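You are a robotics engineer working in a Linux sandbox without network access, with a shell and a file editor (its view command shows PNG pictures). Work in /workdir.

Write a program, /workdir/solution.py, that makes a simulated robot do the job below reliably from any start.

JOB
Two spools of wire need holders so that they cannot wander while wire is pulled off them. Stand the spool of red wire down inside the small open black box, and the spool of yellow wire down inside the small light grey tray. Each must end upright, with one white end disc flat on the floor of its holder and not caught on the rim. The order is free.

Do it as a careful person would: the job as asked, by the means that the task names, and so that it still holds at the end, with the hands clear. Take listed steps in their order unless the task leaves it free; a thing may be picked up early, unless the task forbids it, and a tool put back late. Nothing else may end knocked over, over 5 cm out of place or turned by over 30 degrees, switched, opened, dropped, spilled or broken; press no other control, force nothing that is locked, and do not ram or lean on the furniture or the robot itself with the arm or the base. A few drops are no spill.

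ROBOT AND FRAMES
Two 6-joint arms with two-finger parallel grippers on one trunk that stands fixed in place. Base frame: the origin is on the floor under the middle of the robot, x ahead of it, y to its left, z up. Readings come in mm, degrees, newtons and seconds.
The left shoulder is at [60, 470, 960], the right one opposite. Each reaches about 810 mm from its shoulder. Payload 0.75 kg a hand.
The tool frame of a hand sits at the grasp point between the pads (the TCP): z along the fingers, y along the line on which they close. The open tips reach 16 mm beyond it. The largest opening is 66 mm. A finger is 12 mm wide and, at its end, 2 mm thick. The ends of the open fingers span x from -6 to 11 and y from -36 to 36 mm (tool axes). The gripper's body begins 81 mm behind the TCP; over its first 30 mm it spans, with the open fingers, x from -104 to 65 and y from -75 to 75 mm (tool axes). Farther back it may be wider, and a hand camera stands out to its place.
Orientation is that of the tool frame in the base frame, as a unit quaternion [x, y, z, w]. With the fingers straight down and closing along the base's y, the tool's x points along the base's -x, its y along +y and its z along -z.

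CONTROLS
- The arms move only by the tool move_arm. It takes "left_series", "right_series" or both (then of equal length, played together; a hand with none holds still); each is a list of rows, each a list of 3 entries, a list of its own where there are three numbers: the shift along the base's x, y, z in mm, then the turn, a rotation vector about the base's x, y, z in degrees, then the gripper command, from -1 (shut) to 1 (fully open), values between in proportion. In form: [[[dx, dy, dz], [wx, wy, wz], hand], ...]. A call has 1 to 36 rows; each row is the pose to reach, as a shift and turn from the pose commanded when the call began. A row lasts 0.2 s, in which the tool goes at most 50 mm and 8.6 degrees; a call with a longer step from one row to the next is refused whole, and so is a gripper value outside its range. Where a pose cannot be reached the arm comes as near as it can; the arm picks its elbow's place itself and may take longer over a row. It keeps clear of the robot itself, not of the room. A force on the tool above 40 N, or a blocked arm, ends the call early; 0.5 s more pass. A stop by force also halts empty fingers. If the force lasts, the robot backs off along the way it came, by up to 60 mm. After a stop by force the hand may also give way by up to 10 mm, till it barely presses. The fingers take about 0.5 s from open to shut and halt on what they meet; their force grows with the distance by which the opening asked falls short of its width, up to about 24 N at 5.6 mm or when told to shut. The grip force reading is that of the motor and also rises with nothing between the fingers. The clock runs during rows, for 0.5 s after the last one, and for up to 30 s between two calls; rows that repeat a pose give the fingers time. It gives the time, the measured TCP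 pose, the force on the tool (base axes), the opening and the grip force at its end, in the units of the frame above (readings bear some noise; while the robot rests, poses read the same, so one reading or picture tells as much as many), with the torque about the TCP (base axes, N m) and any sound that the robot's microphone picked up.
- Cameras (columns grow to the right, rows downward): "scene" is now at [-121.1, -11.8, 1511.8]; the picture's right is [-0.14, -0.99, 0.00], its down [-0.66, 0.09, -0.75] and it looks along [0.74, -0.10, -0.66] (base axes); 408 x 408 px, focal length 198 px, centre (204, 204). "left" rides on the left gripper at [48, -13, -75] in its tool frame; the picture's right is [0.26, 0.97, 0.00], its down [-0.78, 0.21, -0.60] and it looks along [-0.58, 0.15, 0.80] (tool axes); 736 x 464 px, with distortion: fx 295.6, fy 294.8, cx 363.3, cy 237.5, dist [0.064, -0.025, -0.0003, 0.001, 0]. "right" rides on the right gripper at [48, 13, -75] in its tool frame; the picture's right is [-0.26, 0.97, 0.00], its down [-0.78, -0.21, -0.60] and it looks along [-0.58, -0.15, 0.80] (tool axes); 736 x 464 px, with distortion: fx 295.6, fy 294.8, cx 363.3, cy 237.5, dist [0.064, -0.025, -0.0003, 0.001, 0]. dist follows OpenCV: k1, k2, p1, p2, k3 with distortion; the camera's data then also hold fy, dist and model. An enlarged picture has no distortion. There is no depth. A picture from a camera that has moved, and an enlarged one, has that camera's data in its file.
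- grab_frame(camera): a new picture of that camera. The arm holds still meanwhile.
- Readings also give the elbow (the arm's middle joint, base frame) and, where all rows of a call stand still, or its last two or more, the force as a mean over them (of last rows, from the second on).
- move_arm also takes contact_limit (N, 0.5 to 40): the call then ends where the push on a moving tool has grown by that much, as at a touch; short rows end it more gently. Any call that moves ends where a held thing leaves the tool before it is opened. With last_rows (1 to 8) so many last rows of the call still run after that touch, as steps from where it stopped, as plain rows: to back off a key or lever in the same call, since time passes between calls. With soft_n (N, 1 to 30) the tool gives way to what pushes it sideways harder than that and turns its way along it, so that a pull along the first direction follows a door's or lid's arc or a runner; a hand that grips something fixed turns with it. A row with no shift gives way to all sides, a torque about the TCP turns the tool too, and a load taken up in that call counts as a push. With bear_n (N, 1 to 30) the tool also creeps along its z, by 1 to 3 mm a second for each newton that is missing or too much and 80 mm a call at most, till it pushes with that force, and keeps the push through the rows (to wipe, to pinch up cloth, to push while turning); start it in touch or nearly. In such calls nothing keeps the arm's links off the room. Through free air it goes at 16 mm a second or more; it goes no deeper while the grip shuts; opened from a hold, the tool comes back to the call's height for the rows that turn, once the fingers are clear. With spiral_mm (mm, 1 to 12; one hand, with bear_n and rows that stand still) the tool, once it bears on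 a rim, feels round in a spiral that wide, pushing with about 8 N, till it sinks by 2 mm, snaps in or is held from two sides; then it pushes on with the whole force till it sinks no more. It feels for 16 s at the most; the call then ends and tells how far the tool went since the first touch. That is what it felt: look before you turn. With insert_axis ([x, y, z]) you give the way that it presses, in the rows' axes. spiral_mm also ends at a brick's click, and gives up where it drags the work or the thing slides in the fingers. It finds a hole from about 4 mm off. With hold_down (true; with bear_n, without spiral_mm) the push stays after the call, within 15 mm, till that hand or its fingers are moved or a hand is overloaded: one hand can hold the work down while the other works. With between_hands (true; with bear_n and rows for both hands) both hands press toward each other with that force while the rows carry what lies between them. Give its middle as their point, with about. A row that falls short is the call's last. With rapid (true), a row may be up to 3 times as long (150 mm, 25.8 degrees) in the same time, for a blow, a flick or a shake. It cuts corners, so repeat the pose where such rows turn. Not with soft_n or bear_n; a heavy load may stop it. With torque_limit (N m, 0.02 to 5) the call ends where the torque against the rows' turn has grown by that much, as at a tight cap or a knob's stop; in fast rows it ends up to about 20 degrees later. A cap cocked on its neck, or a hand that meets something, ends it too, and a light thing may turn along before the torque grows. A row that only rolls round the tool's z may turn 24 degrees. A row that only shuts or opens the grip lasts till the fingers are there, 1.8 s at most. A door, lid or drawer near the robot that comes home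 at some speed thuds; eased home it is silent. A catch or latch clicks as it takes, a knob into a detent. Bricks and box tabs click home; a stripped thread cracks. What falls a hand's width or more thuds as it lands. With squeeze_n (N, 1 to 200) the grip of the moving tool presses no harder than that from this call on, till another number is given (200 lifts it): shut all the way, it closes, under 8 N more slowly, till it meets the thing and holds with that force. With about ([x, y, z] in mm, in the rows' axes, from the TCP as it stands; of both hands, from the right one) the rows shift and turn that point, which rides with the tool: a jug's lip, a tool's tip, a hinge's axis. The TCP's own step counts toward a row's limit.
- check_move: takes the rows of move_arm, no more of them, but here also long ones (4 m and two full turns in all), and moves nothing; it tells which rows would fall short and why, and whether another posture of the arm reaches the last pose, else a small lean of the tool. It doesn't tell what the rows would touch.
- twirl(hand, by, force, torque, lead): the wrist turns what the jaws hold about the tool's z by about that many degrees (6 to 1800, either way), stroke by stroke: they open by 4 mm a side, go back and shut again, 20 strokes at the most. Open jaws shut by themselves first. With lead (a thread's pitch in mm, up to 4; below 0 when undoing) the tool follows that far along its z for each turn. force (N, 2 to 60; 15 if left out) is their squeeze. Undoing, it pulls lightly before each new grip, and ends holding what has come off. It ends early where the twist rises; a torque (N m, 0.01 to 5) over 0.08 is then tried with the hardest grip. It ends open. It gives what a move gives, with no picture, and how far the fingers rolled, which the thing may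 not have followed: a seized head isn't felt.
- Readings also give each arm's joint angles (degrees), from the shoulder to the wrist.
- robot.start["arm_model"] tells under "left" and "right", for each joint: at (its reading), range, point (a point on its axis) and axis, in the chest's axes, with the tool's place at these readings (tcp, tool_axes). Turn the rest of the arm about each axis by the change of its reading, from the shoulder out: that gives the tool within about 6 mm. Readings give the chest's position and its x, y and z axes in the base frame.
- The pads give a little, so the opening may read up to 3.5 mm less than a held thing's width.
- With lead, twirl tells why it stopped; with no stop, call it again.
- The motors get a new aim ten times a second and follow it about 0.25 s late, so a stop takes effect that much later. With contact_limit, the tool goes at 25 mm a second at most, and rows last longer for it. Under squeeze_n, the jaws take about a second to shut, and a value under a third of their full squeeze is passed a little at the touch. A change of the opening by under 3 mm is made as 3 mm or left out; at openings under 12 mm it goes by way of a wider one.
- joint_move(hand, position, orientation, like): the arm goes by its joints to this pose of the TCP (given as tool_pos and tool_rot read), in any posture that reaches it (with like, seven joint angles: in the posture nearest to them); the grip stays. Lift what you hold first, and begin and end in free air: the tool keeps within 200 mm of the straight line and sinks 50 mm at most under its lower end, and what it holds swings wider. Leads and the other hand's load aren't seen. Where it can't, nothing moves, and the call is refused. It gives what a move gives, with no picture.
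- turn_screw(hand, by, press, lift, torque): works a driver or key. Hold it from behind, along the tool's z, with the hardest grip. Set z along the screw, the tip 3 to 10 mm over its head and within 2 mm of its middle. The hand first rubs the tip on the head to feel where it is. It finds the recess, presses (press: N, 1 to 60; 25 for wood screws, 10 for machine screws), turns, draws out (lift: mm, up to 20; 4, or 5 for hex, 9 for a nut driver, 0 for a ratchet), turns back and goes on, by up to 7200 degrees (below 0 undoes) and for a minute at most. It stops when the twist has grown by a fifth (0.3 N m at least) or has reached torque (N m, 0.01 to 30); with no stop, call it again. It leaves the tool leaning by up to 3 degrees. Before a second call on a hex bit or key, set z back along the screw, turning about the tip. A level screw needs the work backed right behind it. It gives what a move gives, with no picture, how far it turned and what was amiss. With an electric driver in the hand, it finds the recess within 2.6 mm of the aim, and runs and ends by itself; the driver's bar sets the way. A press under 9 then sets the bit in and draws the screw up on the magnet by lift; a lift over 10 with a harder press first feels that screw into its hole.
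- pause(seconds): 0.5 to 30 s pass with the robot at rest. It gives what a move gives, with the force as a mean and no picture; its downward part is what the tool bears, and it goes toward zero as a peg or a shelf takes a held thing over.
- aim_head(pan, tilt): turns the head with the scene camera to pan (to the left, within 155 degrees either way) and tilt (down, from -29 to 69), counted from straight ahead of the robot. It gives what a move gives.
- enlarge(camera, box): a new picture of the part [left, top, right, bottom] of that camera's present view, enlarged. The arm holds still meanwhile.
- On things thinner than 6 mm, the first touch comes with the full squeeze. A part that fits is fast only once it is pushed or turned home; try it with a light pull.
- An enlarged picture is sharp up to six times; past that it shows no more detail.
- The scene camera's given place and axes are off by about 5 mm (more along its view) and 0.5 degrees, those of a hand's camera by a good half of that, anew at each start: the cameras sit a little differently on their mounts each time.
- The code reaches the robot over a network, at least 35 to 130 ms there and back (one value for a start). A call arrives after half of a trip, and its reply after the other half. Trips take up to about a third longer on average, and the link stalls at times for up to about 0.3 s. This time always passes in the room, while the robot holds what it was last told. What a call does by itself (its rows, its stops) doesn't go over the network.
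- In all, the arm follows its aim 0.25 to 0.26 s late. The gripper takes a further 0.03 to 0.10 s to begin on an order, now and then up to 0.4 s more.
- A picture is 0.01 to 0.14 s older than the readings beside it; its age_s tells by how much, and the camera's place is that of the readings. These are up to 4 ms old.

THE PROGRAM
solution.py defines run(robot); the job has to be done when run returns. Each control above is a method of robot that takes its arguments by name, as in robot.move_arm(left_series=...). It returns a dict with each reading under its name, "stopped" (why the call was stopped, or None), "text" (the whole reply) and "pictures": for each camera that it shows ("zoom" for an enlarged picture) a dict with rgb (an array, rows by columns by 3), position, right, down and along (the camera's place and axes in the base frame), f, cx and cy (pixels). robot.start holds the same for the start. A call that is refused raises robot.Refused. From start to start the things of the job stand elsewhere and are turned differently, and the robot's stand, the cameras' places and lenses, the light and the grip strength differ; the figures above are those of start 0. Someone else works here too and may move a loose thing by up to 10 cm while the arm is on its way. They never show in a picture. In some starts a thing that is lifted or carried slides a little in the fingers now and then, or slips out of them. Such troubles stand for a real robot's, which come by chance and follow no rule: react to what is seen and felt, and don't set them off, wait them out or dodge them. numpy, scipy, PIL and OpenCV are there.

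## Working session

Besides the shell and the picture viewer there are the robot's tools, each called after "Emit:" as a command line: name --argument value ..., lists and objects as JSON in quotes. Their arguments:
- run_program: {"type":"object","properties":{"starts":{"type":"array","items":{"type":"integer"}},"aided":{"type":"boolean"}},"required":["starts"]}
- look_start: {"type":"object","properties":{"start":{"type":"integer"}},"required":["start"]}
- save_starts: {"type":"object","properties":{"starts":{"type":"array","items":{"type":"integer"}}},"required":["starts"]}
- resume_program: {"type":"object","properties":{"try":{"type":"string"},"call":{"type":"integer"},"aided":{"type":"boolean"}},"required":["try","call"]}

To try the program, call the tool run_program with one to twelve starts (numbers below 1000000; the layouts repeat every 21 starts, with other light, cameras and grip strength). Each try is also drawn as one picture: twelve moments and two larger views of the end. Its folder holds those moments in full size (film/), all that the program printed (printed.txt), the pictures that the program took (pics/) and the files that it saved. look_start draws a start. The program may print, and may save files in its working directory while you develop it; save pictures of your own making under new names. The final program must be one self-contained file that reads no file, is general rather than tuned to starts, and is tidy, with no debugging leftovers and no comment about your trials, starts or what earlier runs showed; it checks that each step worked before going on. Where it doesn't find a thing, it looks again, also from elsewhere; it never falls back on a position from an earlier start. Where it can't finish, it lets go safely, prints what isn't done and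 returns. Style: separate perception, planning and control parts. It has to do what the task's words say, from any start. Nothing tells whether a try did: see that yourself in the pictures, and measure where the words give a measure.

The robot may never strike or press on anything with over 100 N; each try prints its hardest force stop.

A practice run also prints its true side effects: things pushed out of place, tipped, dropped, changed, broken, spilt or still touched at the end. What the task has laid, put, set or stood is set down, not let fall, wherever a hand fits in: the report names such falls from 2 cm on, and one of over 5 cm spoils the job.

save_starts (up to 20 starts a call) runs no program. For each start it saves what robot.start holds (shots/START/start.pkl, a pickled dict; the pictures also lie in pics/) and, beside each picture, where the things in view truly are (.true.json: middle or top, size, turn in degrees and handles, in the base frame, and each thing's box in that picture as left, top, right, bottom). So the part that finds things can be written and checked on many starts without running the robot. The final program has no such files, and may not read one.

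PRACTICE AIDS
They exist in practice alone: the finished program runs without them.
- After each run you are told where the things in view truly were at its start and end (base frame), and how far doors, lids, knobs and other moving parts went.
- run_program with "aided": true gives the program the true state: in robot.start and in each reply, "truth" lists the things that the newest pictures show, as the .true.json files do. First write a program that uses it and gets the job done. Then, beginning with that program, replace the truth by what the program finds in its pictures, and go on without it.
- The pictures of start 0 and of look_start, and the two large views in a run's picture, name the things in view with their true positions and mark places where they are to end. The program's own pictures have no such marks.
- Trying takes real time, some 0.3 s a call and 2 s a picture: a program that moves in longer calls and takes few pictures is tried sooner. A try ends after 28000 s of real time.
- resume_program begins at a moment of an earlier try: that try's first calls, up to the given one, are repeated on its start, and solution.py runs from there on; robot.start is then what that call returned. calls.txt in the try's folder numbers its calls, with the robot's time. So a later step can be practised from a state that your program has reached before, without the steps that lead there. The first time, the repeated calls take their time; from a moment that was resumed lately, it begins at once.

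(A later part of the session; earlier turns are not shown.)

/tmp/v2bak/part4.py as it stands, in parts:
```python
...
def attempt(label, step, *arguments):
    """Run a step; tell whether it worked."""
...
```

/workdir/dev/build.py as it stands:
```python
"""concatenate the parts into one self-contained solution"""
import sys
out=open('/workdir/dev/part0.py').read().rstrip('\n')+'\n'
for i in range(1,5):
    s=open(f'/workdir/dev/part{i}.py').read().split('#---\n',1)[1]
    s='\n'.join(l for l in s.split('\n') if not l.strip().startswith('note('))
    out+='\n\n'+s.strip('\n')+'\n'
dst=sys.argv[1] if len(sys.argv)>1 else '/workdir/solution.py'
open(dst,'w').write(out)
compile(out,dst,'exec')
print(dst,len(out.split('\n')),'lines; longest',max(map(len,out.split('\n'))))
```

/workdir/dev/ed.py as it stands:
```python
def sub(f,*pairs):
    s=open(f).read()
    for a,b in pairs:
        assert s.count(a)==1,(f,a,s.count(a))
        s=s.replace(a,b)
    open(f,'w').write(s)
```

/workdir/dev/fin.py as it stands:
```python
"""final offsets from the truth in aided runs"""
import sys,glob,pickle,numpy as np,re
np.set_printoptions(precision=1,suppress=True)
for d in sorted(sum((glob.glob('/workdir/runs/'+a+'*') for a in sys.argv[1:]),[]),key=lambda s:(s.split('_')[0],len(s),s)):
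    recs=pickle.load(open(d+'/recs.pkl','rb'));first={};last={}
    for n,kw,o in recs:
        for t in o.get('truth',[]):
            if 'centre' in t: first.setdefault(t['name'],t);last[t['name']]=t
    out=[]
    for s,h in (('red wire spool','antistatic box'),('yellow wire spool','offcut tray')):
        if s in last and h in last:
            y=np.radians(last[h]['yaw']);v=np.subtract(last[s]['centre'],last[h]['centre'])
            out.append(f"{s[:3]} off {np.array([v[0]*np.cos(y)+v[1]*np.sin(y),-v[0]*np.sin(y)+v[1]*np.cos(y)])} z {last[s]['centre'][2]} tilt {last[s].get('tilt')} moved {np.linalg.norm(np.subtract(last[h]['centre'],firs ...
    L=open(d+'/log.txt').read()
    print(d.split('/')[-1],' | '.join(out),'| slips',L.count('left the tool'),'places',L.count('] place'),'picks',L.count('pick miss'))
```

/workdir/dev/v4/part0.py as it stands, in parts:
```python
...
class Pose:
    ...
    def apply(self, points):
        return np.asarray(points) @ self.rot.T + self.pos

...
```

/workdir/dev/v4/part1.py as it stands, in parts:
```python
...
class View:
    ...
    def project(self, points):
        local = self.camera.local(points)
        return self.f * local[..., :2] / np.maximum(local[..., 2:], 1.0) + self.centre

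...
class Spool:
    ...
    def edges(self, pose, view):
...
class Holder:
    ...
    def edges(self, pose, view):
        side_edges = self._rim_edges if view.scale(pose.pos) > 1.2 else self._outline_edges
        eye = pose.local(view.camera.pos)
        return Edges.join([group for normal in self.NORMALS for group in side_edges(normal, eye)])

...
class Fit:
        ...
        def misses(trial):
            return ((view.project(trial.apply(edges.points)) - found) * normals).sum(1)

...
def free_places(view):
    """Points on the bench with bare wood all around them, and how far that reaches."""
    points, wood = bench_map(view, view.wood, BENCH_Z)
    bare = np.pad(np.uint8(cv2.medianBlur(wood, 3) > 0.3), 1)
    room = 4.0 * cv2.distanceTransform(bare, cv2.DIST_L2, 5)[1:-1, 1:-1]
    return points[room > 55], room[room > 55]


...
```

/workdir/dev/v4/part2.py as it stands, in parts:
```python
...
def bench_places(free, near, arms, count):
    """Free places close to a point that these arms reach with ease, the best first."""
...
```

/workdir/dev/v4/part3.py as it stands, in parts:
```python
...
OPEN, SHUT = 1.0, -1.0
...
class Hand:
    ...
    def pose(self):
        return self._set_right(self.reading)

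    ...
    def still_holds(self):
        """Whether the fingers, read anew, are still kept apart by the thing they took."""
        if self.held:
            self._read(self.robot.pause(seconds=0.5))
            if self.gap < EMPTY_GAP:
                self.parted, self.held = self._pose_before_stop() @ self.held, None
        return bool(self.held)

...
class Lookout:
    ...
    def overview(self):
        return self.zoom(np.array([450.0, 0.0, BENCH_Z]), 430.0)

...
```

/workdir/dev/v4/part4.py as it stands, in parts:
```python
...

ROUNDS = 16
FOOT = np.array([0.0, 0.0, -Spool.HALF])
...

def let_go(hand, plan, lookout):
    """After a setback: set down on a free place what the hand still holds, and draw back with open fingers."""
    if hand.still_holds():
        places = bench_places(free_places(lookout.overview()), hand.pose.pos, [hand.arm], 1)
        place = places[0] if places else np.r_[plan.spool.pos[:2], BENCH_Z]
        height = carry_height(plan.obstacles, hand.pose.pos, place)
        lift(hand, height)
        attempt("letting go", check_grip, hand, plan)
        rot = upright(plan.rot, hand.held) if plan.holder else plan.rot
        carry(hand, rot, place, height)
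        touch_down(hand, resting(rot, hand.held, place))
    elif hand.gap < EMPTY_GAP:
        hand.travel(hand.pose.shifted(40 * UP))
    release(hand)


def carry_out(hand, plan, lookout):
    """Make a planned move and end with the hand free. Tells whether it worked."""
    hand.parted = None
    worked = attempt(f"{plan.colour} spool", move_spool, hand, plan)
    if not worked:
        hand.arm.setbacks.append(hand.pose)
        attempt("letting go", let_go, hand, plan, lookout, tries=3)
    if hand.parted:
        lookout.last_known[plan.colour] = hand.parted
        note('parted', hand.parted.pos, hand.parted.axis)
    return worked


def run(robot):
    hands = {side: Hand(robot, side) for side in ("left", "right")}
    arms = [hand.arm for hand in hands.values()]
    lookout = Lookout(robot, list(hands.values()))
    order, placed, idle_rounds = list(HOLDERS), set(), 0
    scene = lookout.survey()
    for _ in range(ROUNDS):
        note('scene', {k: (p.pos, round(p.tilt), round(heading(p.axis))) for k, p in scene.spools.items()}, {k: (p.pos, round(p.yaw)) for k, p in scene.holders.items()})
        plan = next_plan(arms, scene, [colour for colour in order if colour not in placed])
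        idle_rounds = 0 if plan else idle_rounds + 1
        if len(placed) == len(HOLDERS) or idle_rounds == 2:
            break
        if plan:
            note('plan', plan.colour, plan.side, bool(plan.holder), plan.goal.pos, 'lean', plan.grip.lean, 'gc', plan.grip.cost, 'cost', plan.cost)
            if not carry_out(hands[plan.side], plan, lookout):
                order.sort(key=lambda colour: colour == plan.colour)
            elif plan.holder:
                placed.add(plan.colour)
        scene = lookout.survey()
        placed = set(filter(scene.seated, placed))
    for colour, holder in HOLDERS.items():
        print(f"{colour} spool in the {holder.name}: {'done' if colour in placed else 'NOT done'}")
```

Emit:
run_program --starts '[65,66,67,69,72,73,84,89,94]' --aided true

```text
start 65: the program ran to its end; ended at 97 s after 63 calls; force stops 0; side effects: none; picture: runs/021_start65/film.png
truly, at the start (base frame, mm): red wire spool middle [355.0, 170.0, 779.0], turned -48.0 degrees; antistatic box top [464.0, 87.0, 762.0], turned 70.0 degrees; yellow wire spool middle [271.0, -58.0, 779.0], turned 13.0 degrees; offcut tray top [454.0, -65.0, 762.0], turned -126.0 degrees; offcut tray middle [454.0, -65.0, 770.0], turned -126.0 degrees; antistatic box middle [464.0, 87.0, 775.0], turned 70.0 degrees; antistatic brush middle [570.0, -115.0, 773.0], turned -15.0 degrees; antistatic box lid middle [560.0, -230.0, 764.0], turned -90.0 degrees; flux remover spray trigger middle [694.0, -96.0, 940.0], turned to -0.0 degrees (shut 0.0, open 20.0); index card middle [525.0, 285.0, 760.0], turned -90.0 degrees; cable offcut middle [393.0, 430.0, 762.0], turned -90.0 degrees; cable offcut middle [423.0, 430.0, 762.0], turned -90.0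 degrees; cable offcut middle [453.0, 430.0, 762.0], turned -90.0 degrees; green wire spool middle [615.0, 20.0, 779.0], turned -90.0 degrees; flux remover spray middle [705.0, -125.0, 872.0], turned -70.0 degrees; ink pad middle [640.0, 185.0, 768.0], turned -90.0 degrees
truly, at the end (base frame, mm): red wire spool middle [464.0, 87.0, 781.0], turned -45.0 degrees; antistatic box top [464.0, 87.0, 762.0], turned 70.0 degrees; yellow wire spool middle [456.0, -65.0, 781.0], turned -6.0 degrees; offcut tray top [454.0, -65.0, 762.0], turned -126.0 degrees; index card middle [525.0, 285.0, 760.0], turned -90.0 degrees; antistatic box lid middle [560.0, -230.0, 764.0], turned -90.0 degrees; antistatic box middle [464.0, 87.0, 775.0], turned 70.0 degrees; offcut tray middle [454.0, -65.0, 770.0], turned -126.0 degrees
truly, parts that move: flux remover spray trigger turns from 0 (shut) to 20 (open) degrees: -0 at the start, -0 to -0 on the way, -0 at the end
red spool in the black box: done
yellow spool in the grey tray: done

start 66: the program ran to its end; ended at 111 s after 71 calls; force stops 0; side effects: none; picture: runs/021_start66/film.png
truly, at the start (base frame, mm): red wire spool middle [351.0, 206.0, 779.0], turned 8.0 degrees; antistatic box top [474.0, 152.0, 762.0], turned -34.0 degrees; yellow wire spool middle [322.0, -32.0, 779.0], turned -76.0 degrees; offcut tray top [417.0, -138.0, 762.0], turned 16.0 degrees; offcut tray middle [417.0, -138.0, 770.0], turned 16.0 degrees; antistatic box middle [474.0, 152.0, 775.0], turned -34.0 degrees; antistatic brush middle [570.0, -65.0, 773.0], turned -15.0 degrees; index card middle [525.0, 335.0, 760.0], turned -90.0 degrees; antistatic box lid middle [560.0, -180.0, 764.0], turned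 -90.0 degrees; flux remover spray trigger middle [695.0, -46.0, 940.0], turned to -0.0 degrees (shut 0.0, open 20.0); cable offcut middle [393.0, 480.0, 762.0], turned -90.0 degrees; green wire spool middle [615.0, 70.0, 779.0], turned -90.0 degrees; cable offcut middle [423.0, 480.0, 762.0], turned -90.0 degrees; ink pad middle [640.0, 235.0, 768.0], turned -90.0 degrees; cable offcut middle [453.0, 480.0, 762.0], turned -90.0 degrees; flux remover spray middle [705.0, -75.0, 872.0], turned -70.0 degrees
truly, at the end (base frame, mm): red wire spool middle [474.0, 151.0, 781.0], turned -75.0 degrees; antistatic box top [474.0, 152.0, 762.0], turned -34.0 degrees; yellow wire spool middle [418.0, -138.0, 781.0], turned -94.0 degrees; offcut tray top [417.0, -138.0, 762.0], turned 16.0 degrees; index card middle [525.0, 335.0, 760.0], turned -90.0 degrees; offcut tray middle [417.0, -138.0, 770.0], turned 16.0 degrees; antistatic box middle [474.0, 152.0, 775.0], turned -34.0 degrees; antistatic box lid middle [560.0, -180.0, 764.0], turned -90.0 degrees; rubber stamp middle [640.0, 350.0, 799.0], turned -90.0 degrees
truly, parts that move: flux remover spray trigger turns from 0 (shut) to 20 (open) degrees: -0 at the start, -0 to -0 on the way, -0 at the end
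red spool: the spool is not to be seen where it was
red spool in the black box: done
yellow spool in the grey tray: done

start 67: the program ran to its end; ended at 117 s after 77 calls; force stops 0; side effects: none; picture: runs/021_start67/film.png
truly, at the start (base frame, mm): red wire spool middle [358.0, 163.0, 779.0], turned -74.0 degrees; antistatic box top [364.0, 45.0, 762.0], turned 23.0 degrees; yellow wire spool middle [314.0, -173.0, 779.0], turned -38.0 degrees; offcut tray top [444.0, -82.0, 762.0], turned 1.0 degrees; antistatic box middle [364.0, 45.0, 775.0], turned 23.0 degrees; offcut tray middle [444.0, -82.0, 770.0], turned 1.0 degrees; index card middle [525.0, 285.0, 760.0], turned -90.0 degrees; green wire spool middle [615.0, 20.0, 779.0], turned -90.0 degrees; ink pad middle [640.0, 185.0, 768.0], turned -90.0 degrees; antistatic brush middle [570.0, -115.0, 773.0], turned -15.0 degrees; antistatic box lid middle [560.0, -230.0, 764.0], turned -90.0 degrees; flux remover spray trigger middle [694.0, -96.0, 940.0], turned to -0.0 degrees (shut 0.0, open 20.0); cable offcut middle [393.0, 430.0, 762.0], turned -90.0 degrees; cable offcut middle [423.0, 430.0, 762.0], turned -90.0 degrees; rubber stamp middle [640.0, 300.0, 799.0], turned -90.0 degrees
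truly, at the end (base frame, mm): red wire spool middle [365.0, 45.0, 781.0], turned -69.0 degrees; antistatic box top [364.0, 46.0, 762.0], turned 23.0 degrees; yellow wire spool middle [445.0, -81.0, 781.0], turned -14.0 degrees; offcut tray top [444.0, -82.0, 762.0], turned 1.0 degrees; index card middle [525.0, 285.0, 760.0], turned -90.0 degrees; antistatic box lid middle [560.0, -230.0, 764.0], turned -90.0 degrees; antistatic box middle [364.0, 46.0, 775.0], turned 23.0 degrees; offcut tray middle [444.0, -82.0, 770.0], turned 1.0 degrees
truly, parts that move: flux remover spray trigger turns from 0 (shut) to 20 (open) degrees: -0 at the start, -0 to -0 on the way, -0 at the end
yellow spool: stopped in row 6 (right hand): the held thing left the tool; the commanded pose is now the measured one
red spool in the black box: done
yellow spool in the grey tray: done

start 69: the program ran to its end; ended at 222 s after 141 calls; force stops 0; side effects: none; picture: runs/021_start69/film.png
truly, at the start (base frame, mm): red wire spool middle [334.0, 41.0, 779.0], turned 4.0 degrees; antistatic box top [429.0, 115.0, 762.0], turned 68.0 degrees; yellow wire spool middle [252.0, -48.0, 779.0], turned 149.0 degrees; offcut tray top [376.0, -198.0, 762.0], turned 75.0 degrees; offcut tray middle [376.0, -198.0, 770.0], turned 75.0 degrees; antistatic box middle [429.0, 115.0, 775.0], turned 68.0 degrees; antistatic box lid middle [560.0, -230.0, 764.0], turned -90.0 degrees; antistatic brush middle [570.0, -115.0, 773.0], turned -15.0 degrees; index card middle [525.0, 285.0, 760.0], turned -90.0 degrees; flux remover spray trigger middle [694.0, -96.0, 940.0], turned to -0.0 degrees (shut 0.0, open 20.0); cable offcut middle [393.0, 430.0, 762.0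], turned -90.0 degrees; flux remover spray middle [705.0, -125.0, 872.0], turned -70.0 degrees; cable offcut middle [423.0, 430.0, 762.0], turned -90.0 degrees; ink pad middle [640.0, 185.0, 768.0], turned -90.0 degrees; sponge middle [685.0, -235.0, 776.0]; cable offcut middle [453.0, 430.0, 762.0], turned -90.0 degrees
truly, at the end (base frame, mm): red wire spool middle [429.0, 114.0, 781.0], turned -39.0 degrees; antistatic box top [429.0, 115.0, 762.0], turned 68.0 degrees; yellow wire spool middle [377.0, -197.0, 781.0], turned 162.0 degrees; offcut tray top [376.0, -198.0, 762.0], turned 75.0 degrees; offcut tray middle [376.0, -198.0, 770.0], turned 75.0 degrees; index card middle [525.0, 285.0, 760.0], turned -90.0 degrees; antistatic box middle [429.0, 115.0, 775.0], turned 68.0 degrees; antistatic box lid middle [560.0, -230.0, 764.0], turned -90.0 degrees
truly, parts that move: flux remover spray trigger turns from 0 (shut) to 20 (open) degrees: -0 at the start, -0 to -0 on the way, -0 at the end
red spool: stopped in row 7 (left hand): the held thing left the tool; the commanded pose is now the measured one
yellow spool: the spool is not to be seen where it was
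red spool: stopped in row 7 (left hand): the held thing left the tool; the commanded pose is now the measured one
yellow spool: stopped in row 6 (right hand): the held thing left the tool; the commanded pose is now the measured one
red spool: stopped in row 6 (left hand): the held thing left the tool; the commanded pose is now the measured one
red spool in the black box: done
yellow spool in the grey tray: done

start 72: the program ran to its end; ended at 174 s after 114 calls; force stops 0; side effects: none; picture: runs/021_start72/film.png
truly, at the start (base frame, mm): red wire spool middle [348.0, 153.0, 779.0], turned -53.0 degrees; antistatic box top [454.0, 93.0, 762.0], turned -174.0 degrees; yellow wire spool middle [412.0, -73.0, 779.0], turned -57.0 degrees; offcut tray top [487.0, -179.0, 762.0], turned 74.0 degrees; antistatic box middle [454.0, 93.0, 775.0], turned -174.0 degrees; offcut tray middle [487.0, -179.0, 770.0], turned 74.0 degrees; index card middle [575.0, 285.0, 760.0], turned -90.0 degrees; cable offcut middle [443.0, 430.0, 762.0], turned -90.0 degrees; cable offcut middle [473.0, 430.0, 762.0], turned -90.0 degrees; antistatic brush middle [620.0, -115.0, 773.0], turned -15.0 degrees; antistatic box lid middle [610.0, -230.0, 764.0], turned -90.0 degrees; ink pad middle [690.0, 185.0, 768.0], turned -90.0 degrees; rubber stamp middle [690.0, 300.0, 799.0], turned -90.0 degrees; green wire spool middle [665.0, 20.0, 779.0], turned -90.0 degrees; flux remover spray trigger middle [745.0, -96.0, 940.0], turned to -0.0 degrees (shut 0.0, open 20.0)
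truly, at the end (base frame, mm): red wire spool middle [455.0, 92.0, 781.0], turned -72.0 degrees; antistatic box top [454.0, 93.0, 762.0], turned -174.0 degrees; yellow wire spool middle [487.0, -179.0, 781.0], turned -67.0 degrees; offcut tray top [487.0, -179.0, 762.0], turned 74.0 degrees; offcut tray middle [487.0, -179.0, 770.0], turned 74.0 degrees; index card middle [575.0, 285.0, 760.0], turned -90.0 degrees; antistatic box middle [454.0, 93.0, 775.0], turned -174.0 degrees
truly, parts that move: flux remover spray trigger turns from 0 (shut) to 20 (open) degrees: -0 at the start, -0 to -0 on the way, -0 at the end
red spool: stopped in row 7 (left hand): the held thing left the tool; the commanded pose is now the measured one
red spool: stopped in row 6 (left hand): the held thing left the tool; the commanded pose is now the measured one
red spool: stopped in row 7 (left hand): the held thing left the tool; the commanded pose is now the measured one
red spool in the black box: done
yellow spool in the grey tray: done

start 73: the program ran to its end; ended at 89 s after 59 calls; force stops 0; side effects: none; picture: runs/021_start73/film.png
truly, at the start (base frame, mm): red wire spool middle [281.0, 57.0, 779.0], turned -134.0 degrees; antistatic box top [486.0, 120.0, 762.0], turned 62.0 degrees; yellow wire spool middle [362.0, -111.0, 779.0], turned 100.0 degrees; offcut tray top [459.0, -23.0, 762.0], turned -80.0 degrees; offcut tray middle [459.0, -23.0, 770.0], turned -80.0 degrees; antistatic box middle [486.0, 120.0, 775.0], turned 62.0 degrees; antistatic box lid middle [560.0, -180.0, 764.0], turned -90.0 degrees; antistatic brush middle [570.0, -65.0, 773.0], turned -15.0 degrees; flux remover spray trigger middle [695.0, -46.0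, 940.0], turned to -0.0 degrees (shut 0.0, open 20.0); green wire spool middle [615.0, 70.0, 779.0], turned -90.0 degrees; index card middle [525.0, 335.0, 760.0], turned -90.0 degrees; flux remover spray middle [705.0, -75.0, 872.0], turned -70.0 degrees; ink pad middle [640.0, 235.0, 768.0], turned -90.0 degrees; sponge middle [685.0, -185.0, 776.0]
truly, at the end (base frame, mm): red wire spool middle [488.0, 120.0, 781.0], turned -129.0 degrees; antistatic box top [486.0, 120.0, 762.0], turned 62.0 degrees; yellow wire spool middle [460.0, -22.0, 781.0], turned 101.0 degrees; offcut tray top [459.0, -23.0, 762.0], turned -80.0 degrees; index card middle [525.0, 335.0, 760.0], turned -90.0 degrees; antistatic box middle [486.0, 120.0, 775.0], turned 62.0 degrees; antistatic box lid middle [560.0, -180.0, 764.0], turned -90.0 degrees
truly, parts that move: flux remover spray trigger turns from 0 (shut) to 20 (open) degrees: -0 at the start, -0 to -0 on the way, -0 at the end
red spool in the black box: done
yellow spool in the grey tray: done

start 84: the program ran to its end; ended at 127 s after 79 calls; force stops 0; side effects: none; picture: runs/021_start84/film.png
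truly, at the start (base frame, mm): red wire spool middle [426.0, 179.0, 779.0], turned 85.0 degrees; antistatic box top [568.0, 145.0, 762.0], turned -142.0 degrees; yellow wire spool middle [510.0, 23.0, 779.0], turned 119.0 degrees; offcut tray top [528.0, -206.0, 762.0], turned -178.0 degrees; antistatic box middle [568.0, 145.0, 775.0], turned -142.0 degrees; index card middle [625.0, 285.0, 760.0], turned -90.0 degrees; offcut tray middle [528.0, -206.0, 770.0], turned -178.0 degrees; ink pad middle [740.0, 185.0, 768.0], turned -90.0 degrees
truly, at the end (base frame, mm): red wire spool middle [568.0, 146.0, 781.0], turned 99.0 degrees; antistatic box top [567.0, 145.0, 762.0], turned -142.0 degrees; yellow wire spool middle [535.0, -204.0, 781.0], turned 112.0 degrees; offcut tray top [528.0, -206.0, 762.0], turned -178.0 degrees; offcut tray middle [528.0, -206.0, 770.0], turned -178.0 degrees
truly, parts that move: flux remover spray trigger turns from 0 (shut) to 20 (open) degrees: -0 at the start, -0 to -0 on the way, -0 at the end
yellow spool: stopped in row 7 (right hand): the held thing left the tool; the commanded pose is now the measured one
red spool in the black box: done
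yellow spool in the grey tray: done

start 89: the program ran to its end; ended at 89 s after 59 calls; force stops 0; side effects: none; picture: runs/021_start89/film.png
truly, at the start (base frame, mm): red wire spool middle [351.0, 152.0, 779.0], turned -90.0 degrees; antistatic box top [529.0, 136.0, 762.0], turned 167.0 degrees; yellow wire spool middle [307.0, -149.0, 779.0], turned 137.0 degrees; offcut tray top [490.0, -142.0, 762.0], turned -176.0 degrees; offcut tray middle [490.0, -142.0, 770.0], turned -176.0 degrees; antistatic box middle [529.0, 136.0, 775.0], turned 167.0 degrees; antistatic brush middle [620.0, -115.0, 773.0], turned -15.0 degrees; antistatic box lid middle [610.0, -230.0, 764.0], turned -90.0 degrees; flux remover spray trigger middle [745.0, -96.0, 940.0], turned to -0.0 degrees (shut 0.0, open 20.0); index card middle [575.0, 285.0, 760.0], turned -90.0 degrees; green wire spool middle [665.0, 20.0, 779.0], turned -90.0 degrees
truly, at the end (base frame, mm): red wire spool middle [529.0, 135.0, 781.0], turned -120.0 degrees; antistatic box top [529.0, 136.0, 762.0], turned 167.0 degrees; yellow wire spool middle [490.0, -142.0, 781.0], turned 118.0 degrees; offcut tray top [490.0, -142.0, 762.0], turned -176.0 degrees; offcut tray middle [490.0, -142.0, 770.0], turned -176.0 degrees; index card middle [575.0, 285.0, 760.0], turned -90.0 degrees; antistatic box middle [529.0, 136.0, 775.0], turned 167.0 degrees
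truly, parts that move: flux remover spray trigger turns from 0 (shut) to 20 (open) degrees: -0 at the start, -0 to -0 on the way, -0 at the end
red spool in the black box: done
yellow spool in the grey tray: done

start 94: the program ran to its end; ended at 110 s after 70 calls; force stops 0; side effects: none; picture: runs/021_start94/film.png
truly, at the start (base frame, mm): red wire spool middle [281.0, 57.0, 779.0], turned -134.0 degrees; antistatic box top [486.0, 120.0, 762.0], turned 62.0 degrees; yellow wire spool middle [362.0, -111.0, 779.0], turned 100.0 degrees; offcut tray top [459.0, -23.0, 762.0], turned -80.0 degrees; offcut tray middle [459.0, -23.0, 770.0], turned -80.0 degrees; antistatic box middle [486.0, 120.0, 775.0], turned 62.0 degrees; antistatic box lid middle [560.0, -180.0, 764.0], turned -90.0 degrees; antistatic brush middle [570.0, -65.0, 773.0], turned -15.0 degrees; flux remover spray trigger middle [695.0, -46.0, 940.0], turned to -0.0 degrees (shut 0.0, open 20.0); flux remover spray middle [705.0, -75.0, 872.0], turned -70.0 degrees; green wire spool middle [615.0, 70.0, 779.0], turned -90.0 degrees
truly, at the end (base frame, mm): red wire spool middle [486.0, 121.0, 781.0], turned -156.0 degrees; antistatic box top [486.0, 120.0, 762.0], turned 62.0 degrees; yellow wire spool middle [460.0, -22.0, 781.0], turned 100.0 degrees; offcut tray top [459.0, -23.0, 762.0], turned -80.0 degrees; index card middle [525.0, 335.0, 760.0], turned -90.0 degrees; antistatic box middle [486.0, 120.0, 775.0], turned 62.0 degrees; antistatic box lid middle [560.0, -180.0, 764.0], turned -90.0 degrees
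truly, parts that move: flux remover spray trigger turns from 0 (shut) to 20 (open) degrees: -0 at the start, -0 to -0 on the way, -0 at the end
red spool: the spool is not to be seen where it was
red spool in the black box: done
yellow spool in the grey tray: done
```

```bash
cd /workdir/dev; python3 fin.py 020 021; cat slips.py; python3 summ.py 021_start69 021_start72
```

```text
020_start63 red off [-0.  0.] z 781.0 tilt 0 moved 3 | yel off [-3.  -0.9] z 781.0 tilt 0 moved 0 | slips 0 places 6 picks 9
021_start65 red off [0. 0.] z 781.0 tilt 0 moved 0 | yel off [-1.2  1.6] z 781.0 tilt 0 moved 0 | slips 0 places 8 picks 8
021_start66 red off [ 0.6 -0.8] z 781.0 tilt 0 moved 0 | yel off [ 1.  -0.3] z 781.0 tilt 0 moved 0 | slips 0 places 7 picks 9
021_start67 red off [ 0.5 -1.3] z 781.0 tilt 0 moved 1 | yel off [1. 1.] z 781.0 tilt 0 moved 0 | slips 1 places 6 picks 12
021_start69 red off [-0.9 -0.4] z 781.0 tilt 0 moved 0 | yel off [ 1.2 -0.7] z 781.0 tilt 0 moved 0 | slips 4 places 6 picks 25
021_start72 red off [-0.9  1.1] z 781.0 tilt 0 moved 0 | yel off [0. 0.] z 781.0 tilt 0 moved 0 | slips 3 places 6 picks 20
021_start73 red off [ 0.9 -1.8] z 781.0 tilt 0 moved 0 | yel off [-0.8  1.2] z 781.0 tilt 0 moved 0 | slips 0 places 6 picks 8
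021_start84 red off [-1.4 -0.2] z 781.0 tilt 0 moved 1 | yel off [-7.1 -1.8] z 781.0 tilt 0 moved 0 | slips 1 places 6 picks 12
021_start89 red off [-0.2  1. ] z 781.0 tilt 0 moved 0 | yel off [-0.  0.] z 781.0 tilt 0 moved 0 | slips 0 places 6 picks 8
021_start94 red off [0.9 0.5] z 781.0 tilt 0 moved 0 | yel off [-0.8  1.2] z 781.0 tilt 0 moved 0 | slips 0 places 6 picks 9
import sys,glob,pickle,numpy as np,re
np.set_printoptions(precision=0,suppress=True)
for d in sorted(sum((glob.glob('/workdir/runs/'+a+'*') for a in sys.argv[1:]),[])):
    try: recs=pickle.load(open(d+'/recs.pkl','rb'))
    except Exception: continue
    shut={};
    for i,(n,kw,o) in enumerate(recs):
        if n!='move_arm': continue
        side=list(kw)[0].split('_')[0];rows=list(kw.values())[0]
        if rows[0][2]>0: shut.pop(side,None)
        elif side not in shut: shut[side]=(i,o['t'],np.array(o[side+'_tool_pos']))
        if 'left the tool' in (o['stopped'] or ''):
            p=np.array(o[side+'_tool_pos']);i0,t0,p0=shut[side]
            sp=[t for t in o.get('truth',[]) if 'wire spool' in t['name'] and 'centre' in t and np.linalg.norm(np.subtract(t['centre'],p)[:2])<120]
            sp=sorted(sp,key=lambda t:np.linalg.norm(np.subtract(t['centre'],p)[:2]))[:1]
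            print(d.split('/')[-1],i+1,'moves since shut',sum(r[0]=='move_arm' for r in recs[i0+1:i+1]),'dt %.1f'%(o['t']-t0),o['stopped'][11:17],'/',len(rows),'from pick',p-p0,[(t['name'][:3],np.subtract(t['centre'],p)[:2],t['centre'][2],t['tilt']) for t in sp])
== 021_start69 end [141 220.6] 
  7 plan red left True [427.5 116. 790. ] lean 0 gc 0.0 cost 0.4 | picks 4 gap 55.1 | 17 !! move_arm ['stopped in row 7 (left hand): the held thing left the tool; the commanded po
  25 plan yellow right True [ 375.1 -195.9 780. ] lean 0 gc 0.0 cost 0.08
  35 plan red left True [427.5 116. 790. ] lean 0 gc 0.0 cost 2.2 | picks 5 gap 54.7 | 45 !! move_arm ['stopped in row 7 (left hand): the held thing left the tool; the commanded po
  53 plan yellow right True [ 375.2 -196. 780. ] lean 0 gc 0.0 cost 0.13 | picks 4 gap 55.4 | 63 !! move_arm ['stopped in row 6 (right hand): the held thing left the tool; the commanded p
  71 plan red left True [427.5 116. 790. ] lean 0 gc 0.0 cost 2.28 | picks 4 gap 55.3 | 81 !! move_arm ['stopped in row 6 (left hand): the held thing left the tool; the commanded po
  89 plan yellow right True [ 375.2 -196. 780. ] lean 0 gc 0.0 cost 1.93 | picks 4 gap 54.6 | pl 3 touch 3.0 0.16 | seated [ 1.4 -0.8 -17.5] 0.1
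  115 plan red left True [427.5 116. 790. ] lean 0 gc 0.0 cost 4.08 | picks 4 gap 54.7 | pl 3 touch 3.0 0.8 | seated [ -0.5 -0.6 -26.4] 0.41
  minsup {'spoolSpool': (0.85, 133, '140'), 'fitSpool': (0.17, 16, '29'), 'heldSpool': (0.97, 111, '106'), 'fitHolder': (0.9, 53, '128')}
== 021_start72 end [114 172.1] 
  7 plan red left True [449.2 85.5 790. ] lean 0 gc 0.0 cost 0.95 | picks 4 gap 54.8 | 17 !! move_arm ['stopped in row 7 (left hand): the held thing left the tool; the commanded po
  25 plan yellow right True [ 481.1 -183.5 780. ] lean 0 gc 0.0 cost 0.13 | picks 4 gap 54.4 | pl 3 touch 3.0 0.43 | seated [ 0.7 0. -17.4] 0.45
  52 plan red left True [449. 85.5 790. ] lean 0 gc 0.0 cost 2.69 | picks 4 gap 55.2 | 62 !! move_arm ['stopped in row 6 (left hand): the held thing left the tool; the commanded po
  70 plan red left True [449. 85.5 790. ] lean 0 gc 0.0 cost 3.08 | picks 4 gap 54.8 | 80 !! move_arm ['stopped in row 7 (left hand): the held thing left the tool; the commanded po
  88 plan red left True [449.1 85.5 790. ] lean 0 gc 0.0 cost 4.67 | picks 4 gap 54.4 | pl 3 touch 3.0 0.46 | seated [ 1.2 -1.4 -27.8] 0.29
  minsup {'spoolSpool': (0.74, 117, '88'), 'fitSpool': (0.96, 121, '48'), 'heldSpool': (0.96, 107, '39'), 'fitHolder': (0.97, 102, '48')}
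```

```bash
cd /workdir/dev; python3 slips.py 00 010 011 012 015 020 021 | cut -c1-190; ls ../runs | tr '\n' ' '
```

```text
008_start1 26 moves since shut 2 dt 4.9 row 9  / 11 from pick [88. 66. 50.] [('red', array([-75., -38.]), 788.0, 90)]
008_start10 26 moves since shut 2 dt 4.6 row 8  / 19 from pick [68. 45. 47.] [('red', array([-46., -22.]), 779.0, 0)]
008_start10 65 moves since shut 1 dt 2.3 row 6  / 8 from pick [-2. -1. 39.] [('yel', array([-2., -1.]), 779.0, 0)]
008_start10 83 moves since shut 1 dt 2.2 row 7  / 8 from pick [ 0.  0. 41.] [('yel', array([-3., -1.]), 779.0, 0)]
008_start5 21 moves since shut 1 dt 2.3 row 7  / 8 from pick [ 2. -1. 48.] [('red', array([-6., -5.]), 779.0, 0)]
008_start9 27 moves since shut 1 dt 2.7 row 7  / 7 from pick [ 1. -1. 51.] [('red', array([-16.,  -8.]), 779.0, 0)]
009_start1 43 moves since shut 1 dt 2.5 row 7  / 7 from pick [-2. -0. 44.] [('yel', array([-16.,   4.]), 779.0, 0)]
009_start25 17 moves since shut 1 dt 2.1 row 5  / 7 from pick [ 0. -2. 43.] [('red', array([-5.,  1.]), 779.0, 0)]
010_start23 17 moves since shut 1 dt 2.2 row 7  / 7 from pick [ 1. -1. 48.] [('red', array([-4.,  2.]), 779.0, 0)]
010_start23 34 moves since shut 1 dt 2.7 row 7  / 7 from pick [ 0.  0. 45.] [('yel', array([  2., -13.]), 779.0, 0)]
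010_start28 54 moves since shut 1 dt 2.1 row 6  / 7 from pick [-0.  2. 41.] [('red', array([-4.,  2.]), 779.0, 0)]
010_start29 49 moves since shut 1 dt 2.4 row 7  / 7 from pick [ 0. -0. 43.] [('yel', array([  3., -19.]), 779.0, 0)]
010_start29 68 moves since shut 2 dt 4.5 row 7  / 12 from pick [66. 27. 46.] [('yel', array([-40., -18.]), 779.0, 0)]
011_start22 60 moves since shut 1 dt 2.3 row 7  / 7 from pick [ 1. -0. 47.] [('red', array([4., 9.]), 779.0, 180)]
011_start22 89 moves since shut 2 dt 5.5 row 11 / 11 from pick [111. -52.  50.] [('red', array([-7.,  2.]), 781.0, 180)]
011_start24 61 moves since shut 1 dt 2.1 row 6  / 7 from pick [ 1. -1. 46.] [('red', array([-3., -2.]), 779.0, 180)]
011_start27 71 moves since shut 1 dt 2.3 row 7  / 7 from pick [-0. -1. 44.] [('red', array([ 0., -0.]), 790.0, 90)]
011_start51 27 moves since shut 1 dt 2.8 row 7  / 7 from pick [-0.  1. 49.] [('yel', array([-20.,   7.]), 779.0, 0)]
011_start51 90 moves since shut 2 dt 4.6 row 7  / 11 from pick [89. -1. 48.] [('yel', array([-43.,  -4.]), 779.0, 0)]
015_start42 30 moves since shut 3 dt 7.8 row 14 / 18 from pick [  14. -193.   47.] [('yel', array([ 3., 32.]), 779.0, 0)]
015_start48 54 moves since shut 2 dt 5.3 row 11 / 12 from pick [134.  -1.  48.] [('red', array([20., -8.]), 790.0, 90)]
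015_start48 74 moves since shut 2 dt 5.5 row 12 / 12 from pick [ -41. -129.   44.] [('yel', array([2., 9.]), 781.0, 0)]
021_start67 43 moves since shut 1 dt 2.2 row 6  / 7 from pick [-1.  3. 44.] [('yel', array([-3., -0.]), 779.0, 0)]
021_start69 17 moves since shut 1 dt 2.6 row 7  / 7 from pick [ 2. -3. 49.] [('red', array([1., 6.]), 779.0, 0)]
021_start69 45 moves since shut 1 dt 2.3 row 7  / 7 from pick [ 1. -2. 49.] [('red', array([-5.,  3.]), 779.0, 0)]
021_start69 63 moves since shut 1 dt 2.2 row 6  / 7 from pick [ 1.  0. 40.] [('yel', array([-2., -6.]), 779.0, 0)]
021_start69 81 moves since shut 1 dt 2.1 row 6  / 7 from pick [ 0.  0. 44.] [('red', array([-3.,  5.]), 779.0, 0)]
021_start72 17 moves since shut 1 dt 2.5 row 7  / 7 from pick [ 1. -0. 48.] [('red', array([-2.,  2.]), 779.0, 0)]
021_start72 62 moves since shut 1 dt 2.0 row 6  / 7 from pick [-1. -0. 42.] [('red', array([-5., -3.]), 779.0, 0)]
021_start72 80 moves since shut 1 dt 2.8 row 7  / 7 from pick [-0.  1. 47.] [('red', array([-17., -21.]), 779.0, 0)]
021_start84 44 moves since shut 1 dt 2.8 row 7  / 7 from pick [-1. -0. 42.] [('yel', array([5., 2.]), 779.0, 0)]
002_start1 003_start0 004_start2 004_start3 005_start0 005_start1 005_start5 005_start6 005_start7 005_start8 006_start0 007_start3 008_start0 008_start1 008_start10 008_start2 008_start4 008_start5 008_start6 008_start7 008_start8 008_start9 009_start1 009_start25 009_start30 010_start21 010_start23 010_start26 010_start28 010_start29 010_start31 011_start22 011_start24 011_start27 011_start46 011_start47 011_start51 012_start27 012_start43 012_start44 012_start47 012_start49 012_start50 013_start27 014_start43 014_start44 014_start47 014_start49 014_start50 015_start42 015_start45 015_start48 015_start52 015_start64 015_start68 015_start70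 015_start71 016_start90 017_start85 017_start87 017_start88 017_start92 017_start93 018_start22 018_start87 018_start88 019_start86 019_start91 020_start63 021_start65 021_start66 021_start67 021_start69 021_start72 021_start73 021_start84 021_start89 021_start94 
```

```bash
cd /workdir/dev; python3 - <<'E'
from ed import sub
sub('part4.py',
('ROUNDS = 16','ROUNDS = 24'),
('''def let_go(hand, plan, lookout):
    """After a setback: set down on a free place what the hand still holds, and draw back with open fingers."""
    if hand.still_holds():
        places = bench_places(free_places(lookout.overview()), hand.pose.pos, [hand.arm], 1)
        place = places[0] if places else np.r_[plan.spool.pos[:2], BENCH_Z]
''','''def let_go(hand, plan, lookout, choice):
    """After a setback: set what the hand still holds on the free place of this rank, and draw back with open fingers."""
    if hand.still_holds():
        places = bench_places(free_places(lookout.overview()), hand.pose.pos, [hand.arm], choice + 1)
        place = places[-1] if places else np.r_[plan.spool.pos[:2], BENCH_Z]
'''),
('''        attempt("letting go", let_go, hand, plan, lookout, tries=3)
''','''        for choice in range(1 + LET_GO_RETRIES):
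            if attempt("letting go", let_go, hand, plan, lookout, choice):
                break
'''))
E
grep -n "tries" part*.py; cat harness.py | head -80
```

```text
part3.py:22:def attempt(label, step, *arguments, tries=1):
part3.py:24:    for _ in range(tries):
part3.py:267:            attempt("parking", hand.park, tries=2)
"""dev only: lets the spool fall at a chosen offset from a holder, to practise the recovery"""
import json,os,numpy as np,fcntl
def take():
    return json.load(open('/workdir/dev/scen.json')).get(os.getcwd().split('start')[-1])
def install(M):
    s=take();print(s)
    if not s: return
    if 'blind' in s:
        rv=M.read_view;import part3;n={'n':0}
        def read_view(scene,view,closer):
            n['n']+=1
            if n['n']<=s['blind']: return
            rv(scene,view,closer)
        part3.read_view=read_view;return
    if 'script' in s:
        import part2;allg=part2.GRIPS;np_=M.next_plan;script=list(s['script']);co=M.carry_out
        def next_plan(arms,scene,colours):
            a=script[0] if script else {}
            if s['colour'] not in colours: return None
            if a.get('flip'): scene.spools[s['colour']]=scene.spools[s['colour']].flipped()
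            pm=part2.plan_move
            def plan_move(arm,scene,colour,spool,goal,holder,*b):
                part2.GRIPS=[g for g in allg if holder or 'leans' not in a or (not g.stands and g.width>50 and abs(g.lean) in a['leans'])]
                return pm(arm,scene,colour,spool,goal,holder,*b)
            part2.plan_move=plan_move
            try: return part2.plan_job(arms,scene,s['colour'],scene.spools[s['colour']])
            finally: part2.plan_move=pm;part2.GRIPS=allg
        def carry_out(*a):
            ok=co(*a)
            if ok and script: script.pop(0)
            return ok
        M.next_plan=next_plan;M.carry_out=carry_out;return
    st={'done':False};ms=M.move_spool;pj=M.plan_job
    def plan_job(arms,scene,colour,spool):
        st['scene']=scene
        if not st['done'] and colour!=s['colour']: return None
        if st['done'] and s.get('only',True) and colour!=s['colour']: return None
        return pj(arms,scene,colour,spool)
    def move_spool(hand,plan,*a):
        if st['done']: return ms(hand,plan,*a)
        if 'shift' in s:
            lw=M.lower_into
            def once(hand,plan):
                M.lower_into=lw;st['done']=True;return lw(hand,plan)
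            M.lower_into=once
            plan.goal=plan.goal.shifted(np.array([*s['shift'],0.0]));return ms(hand,plan,*a)
        M.pick(hand,plan)
        h=M.BENCH_Z+s.get('h',46);M.lift(hand,h);M.check_grip(hand,plan)
        name=s.get('over',plan.colour);holder=M.HOLDERS[name];pose=st['scene'].holders[name]
        rot=M.upright(plan.rot,hand.held)
        M.carry(hand,rot,pose.pos,h)
        pose=M.track_holder(M.check_grip(hand,plan),holder,pose,False)
        p=pose.apply([*s['off'],0.0]);p[2]=h
        hand.go(M.resting(rot,hand.held,p),hand.held.pos)
        held=hand.held;hand.set_grip(M.OPEN);st['done']=True
        hand.travel(hand.pose.shifted(40*M.UP))
        raise M.Setback('HARNESS drop')
    import part2;part2.plan_job=plan_job;M.move_spool=move_spool
```

```bash
cd /workdir/dev; python3 - <<'E'
from ed import sub
sub('part4.py',
('''def let_go(hand, plan, lookout, choice):
    """After a setback: set what the hand still holds on the free place of this rank, and draw back with open fingers."""
''','''def let_go(hand, plan, lookout, rank):
    """After a setback: set what the hand still holds on the free place of this rank, and draw back open."""
'''),
('[hand.arm], choice + 1)','[hand.arm], rank)'),
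('''        for choice in range(1 + LET_GO_RETRIES):
            if attempt("letting go", let_go, hand, plan, lookout, choice):
''','''        for rank in (1, 2, 3, 4):
            if attempt("letting go", let_go, hand, plan, lookout, rank):
'''),
('''            elif plan.holder:
                placed.add(plan.colour)
''','''            elif plan.holder:
                placed.add(plan.colour)
            if hands[plan.side].grip != OPEN:
                print(f"the {plan.side} hand could not get free")
                break
'''))
E
python3 build.py; cd ..; python3 - <<'E'
import ast,re
src=open('/workdir/solution.py').read()
t=ast.parse(src)
names=set()
for n in ast.walk(t):
    if isinstance(n,(ast.FunctionDef,ast.ClassDef)): names.add(n.name)
    elif isinstance(n,ast.Name) and isinstance(n.ctx,ast.Store): names.add(n.id)
    elif isinstance(n,ast.Attribute) and isinstance(n.ctx,ast.Store): names.add(n.attr)
    elif isinstance(n,ast.arg): names.add(n.arg)
for n in sorted(names):
    if len(re.findall(r'\b'+n+r'\b',src))<2: print('once',n)
# unused locals / args
for f in ast.walk(t):
    if isinstance(f,ast.FunctionDef):
        st={n.id for n in ast.walk(f) if isinstance(n,ast.Name) and isinstance(n.ctx,ast.Store)}|{a.arg for a in f.args.args}
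        ld={n.id for n in ast.walk(f) if isinstance(n,ast.Name) and isinstance(n.ctx,ast.Load)}
        u=st-ld-{'_','self','cls'}
        if u: print(f.name,u)
print([w for w in ('note','HOOK','open(','truth','pickle','start 0','trial') if w in src])
E
grep -n "trial\|note" solution.py
```

```text
/workdir/solution.py 1458 lines; longest 117
once __matmul__
once run
edges {'view', 'pose'}
['note', 'trial']
5:Lengths are in mm and angles in degrees, in the robot's base frame unless noted.
488:        def misses(trial):
489:            return ((view.project(trial.apply(edges.points)) - found) * normals).sum(1)
```

```bash
cd /workdir/dev; python3 - <<'E'
from ed import sub
sub('part1.py',('def misses(trial):','def misses(moved):'),('view.project(trial.apply(edges.points))','view.project(moved.apply(edges.points))'))
E
python3 build.py; sed -n '/^def carry_out/,$p' ../solution.py
```

```text
/workdir/solution.py 1458 lines; longest 117
def carry_out(hand, plan, lookout):
    """Make a planned move and end with the hand free. Tells whether it worked."""
    hand.parted = None
    worked = attempt(f"{plan.colour} spool", move_spool, hand, plan)
    if not worked:
        hand.arm.setbacks.append(hand.pose)
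        for rank in (1, 2, 3, 4):
            if attempt("letting go", let_go, hand, plan, lookout, rank):
                break
    if hand.parted:
        lookout.last_known[plan.colour] = hand.parted
    return worked


def run(robot):
    hands = {side: Hand(robot, side) for side in ("left", "right")}
    arms = [hand.arm for hand in hands.values()]
    lookout = Lookout(robot, list(hands.values()))
    order, placed, idle_rounds = list(HOLDERS), set(), 0
    scene = lookout.survey()
    for _ in range(ROUNDS):
        plan = next_plan(arms, scene, [colour for colour in order if colour not in placed])
        idle_rounds = 0 if plan else idle_rounds + 1
        if len(placed) == len(HOLDERS) or idle_rounds == 2:
            break
        if plan:
            if not carry_out(hands[plan.side], plan, lookout):
                order.sort(key=lambda colour: colour == plan.colour)
            elif plan.holder:
                placed.add(plan.colour)
            if hands[plan.side].grip != OPEN:
                print(f"the {plan.side} hand could not get free")
                break
        scene = lookout.survey()
        placed = set(filter(scene.seated, placed))
    for colour, holder in HOLDERS.items():
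        print(f"{colour} spool in the {holder.name}: {'done' if colour in placed else 'NOT done'}")
```

Emit:
run_program --starts '[106,112]'

```text
start 106: the program ran to its end; ended at 94 s after 61 calls; force stops 0; side effects: none; picture: runs/022_start106/film.png
truly, at the start (base frame, mm): red wire spool middle [348.0, 184.0, 779.0], turned -88.0 degrees; antistatic box top [510.0, 219.0, 762.0], turned 27.0 degrees; yellow wire spool middle [323.0, -40.0, 779.0], turned 57.0 degrees; offcut tray top [487.0, -85.0, 762.0], turned 76.0 degrees; offcut tray middle [487.0, -85.0, 770.0], turned 76.0 degrees; antistatic box middle [510.0, 219.0, 775.0], turned 27.0 degrees; antistatic brush middle [620.0, -65.0, 773.0], turned -15.0 degrees; antistatic box lid middle [610.0, -180.0, 764.0], turned -90.0 degrees; index card middle [575.0, 335.0, 760.0], turned -90.0 degrees; cable offcut middle [443.0, 480.0, 762.0], turned -90.0 degrees; cable offcut middle [473.0, 480.0, 762.0], turned -90.0 degrees; flux remover spray trigger middle [745.0, -46.0, 940.0], turned to -0.0 degrees (shut 0.0, open 20.0); cable offcut middle [503.0, 480.0, 762.0], turned -90.0 degrees; green wire spool middle [665.0, 70.0, 779.0], turned -90.0 degrees; ink pad middle [690.0, 235.0, 768.0], turned -90.0 degrees; flux remover spray middle [755.0, -75.0, 872.0], turned -70.0 degrees
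truly, at the end (base frame, mm): red wire spool middle [511.0, 219.0, 781.0], turned -76.0 degrees; antistatic box top [510.0, 219.0, 762.0], turned 27.0 degrees; yellow wire spool middle [486.0, -85.0, 781.0], turned 39.0 degrees; offcut tray top [487.0, -85.0, 762.0], turned 76.0 degrees; antistatic box middle [510.0, 219.0, 775.0], turned 27.0 degrees; index card middle [575.0, 335.0, 760.0], turned -90.0 degrees
truly, parts that move: flux remover spray trigger turns from 0 (shut) to 20 (open) degrees: -0 at the start, -0 to -0 on the way, -0 at the end
red spool in the black box: done
yellow spool in the grey tray: done

start 112: the program ran to its end; ended at 124 s after 79 calls; force stops 0; side effects: none; picture: runs/022_start112/film.png
truly, at the start (base frame, mm): red wire spool middle [456.0, 232.0, 779.0], turned 87.0 degrees; antistatic box top [391.0, 114.0, 762.0], turned -156.0 degrees; yellow wire spool middle [333.0, -61.0, 779.0], turned -81.0 degrees; offcut tray top [482.0, -92.0, 762.0], turned 41.0 degrees; antistatic box middle [391.0, 114.0, 775.0], turned -156.0 degrees; offcut tray middle [482.0, -92.0, 770.0], turned 41.0 degrees; index card middle [575.0, 335.0, 760.0], turned -90.0 degrees; antistatic brush middle [620.0, -65.0, 773.0], turned -15.0 degrees; ink pad middle [690.0, 235.0, 768.0], turned -90.0 degrees; green wire spool middle [665.0, 70.0, 779.0], turned -90.0 degrees; cable offcut middle [443.0, 480.0, 762.0], turned -90.0 degrees; cable offcut middle [473.0, 480.0, 762.0], turned -90.0 degrees; antistatic box lid middle [610.0, -180.0, 764.0], turned -90.0 degrees; rubber stamp middle [690.0, 350.0, 799.0], turned -90.0 degrees
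truly, at the end (base frame, mm): red wire spool middle [392.0, 113.0, 781.0], turned 46.0 degrees; antistatic box top [391.0, 114.0, 762.0], turned -156.0 degrees; yellow wire spool middle [484.0, -92.0, 781.0], turned -92.0 degrees; offcut tray top [482.0, -92.0, 762.0], turned 41.0 degrees; antistatic box middle [391.0, 114.0, 775.0], turned -156.0 degrees; index card middle [575.0, 335.0, 760.0], turned -90.0 degrees; offcut tray middle [482.0, -92.0, 770.0], turned 41.0 degrees
red spool: stopped in row 7 (left hand): the held thing left the tool; the commanded pose is now the measured one
red spool in the black box: done
yellow spool in the grey tray: done
```

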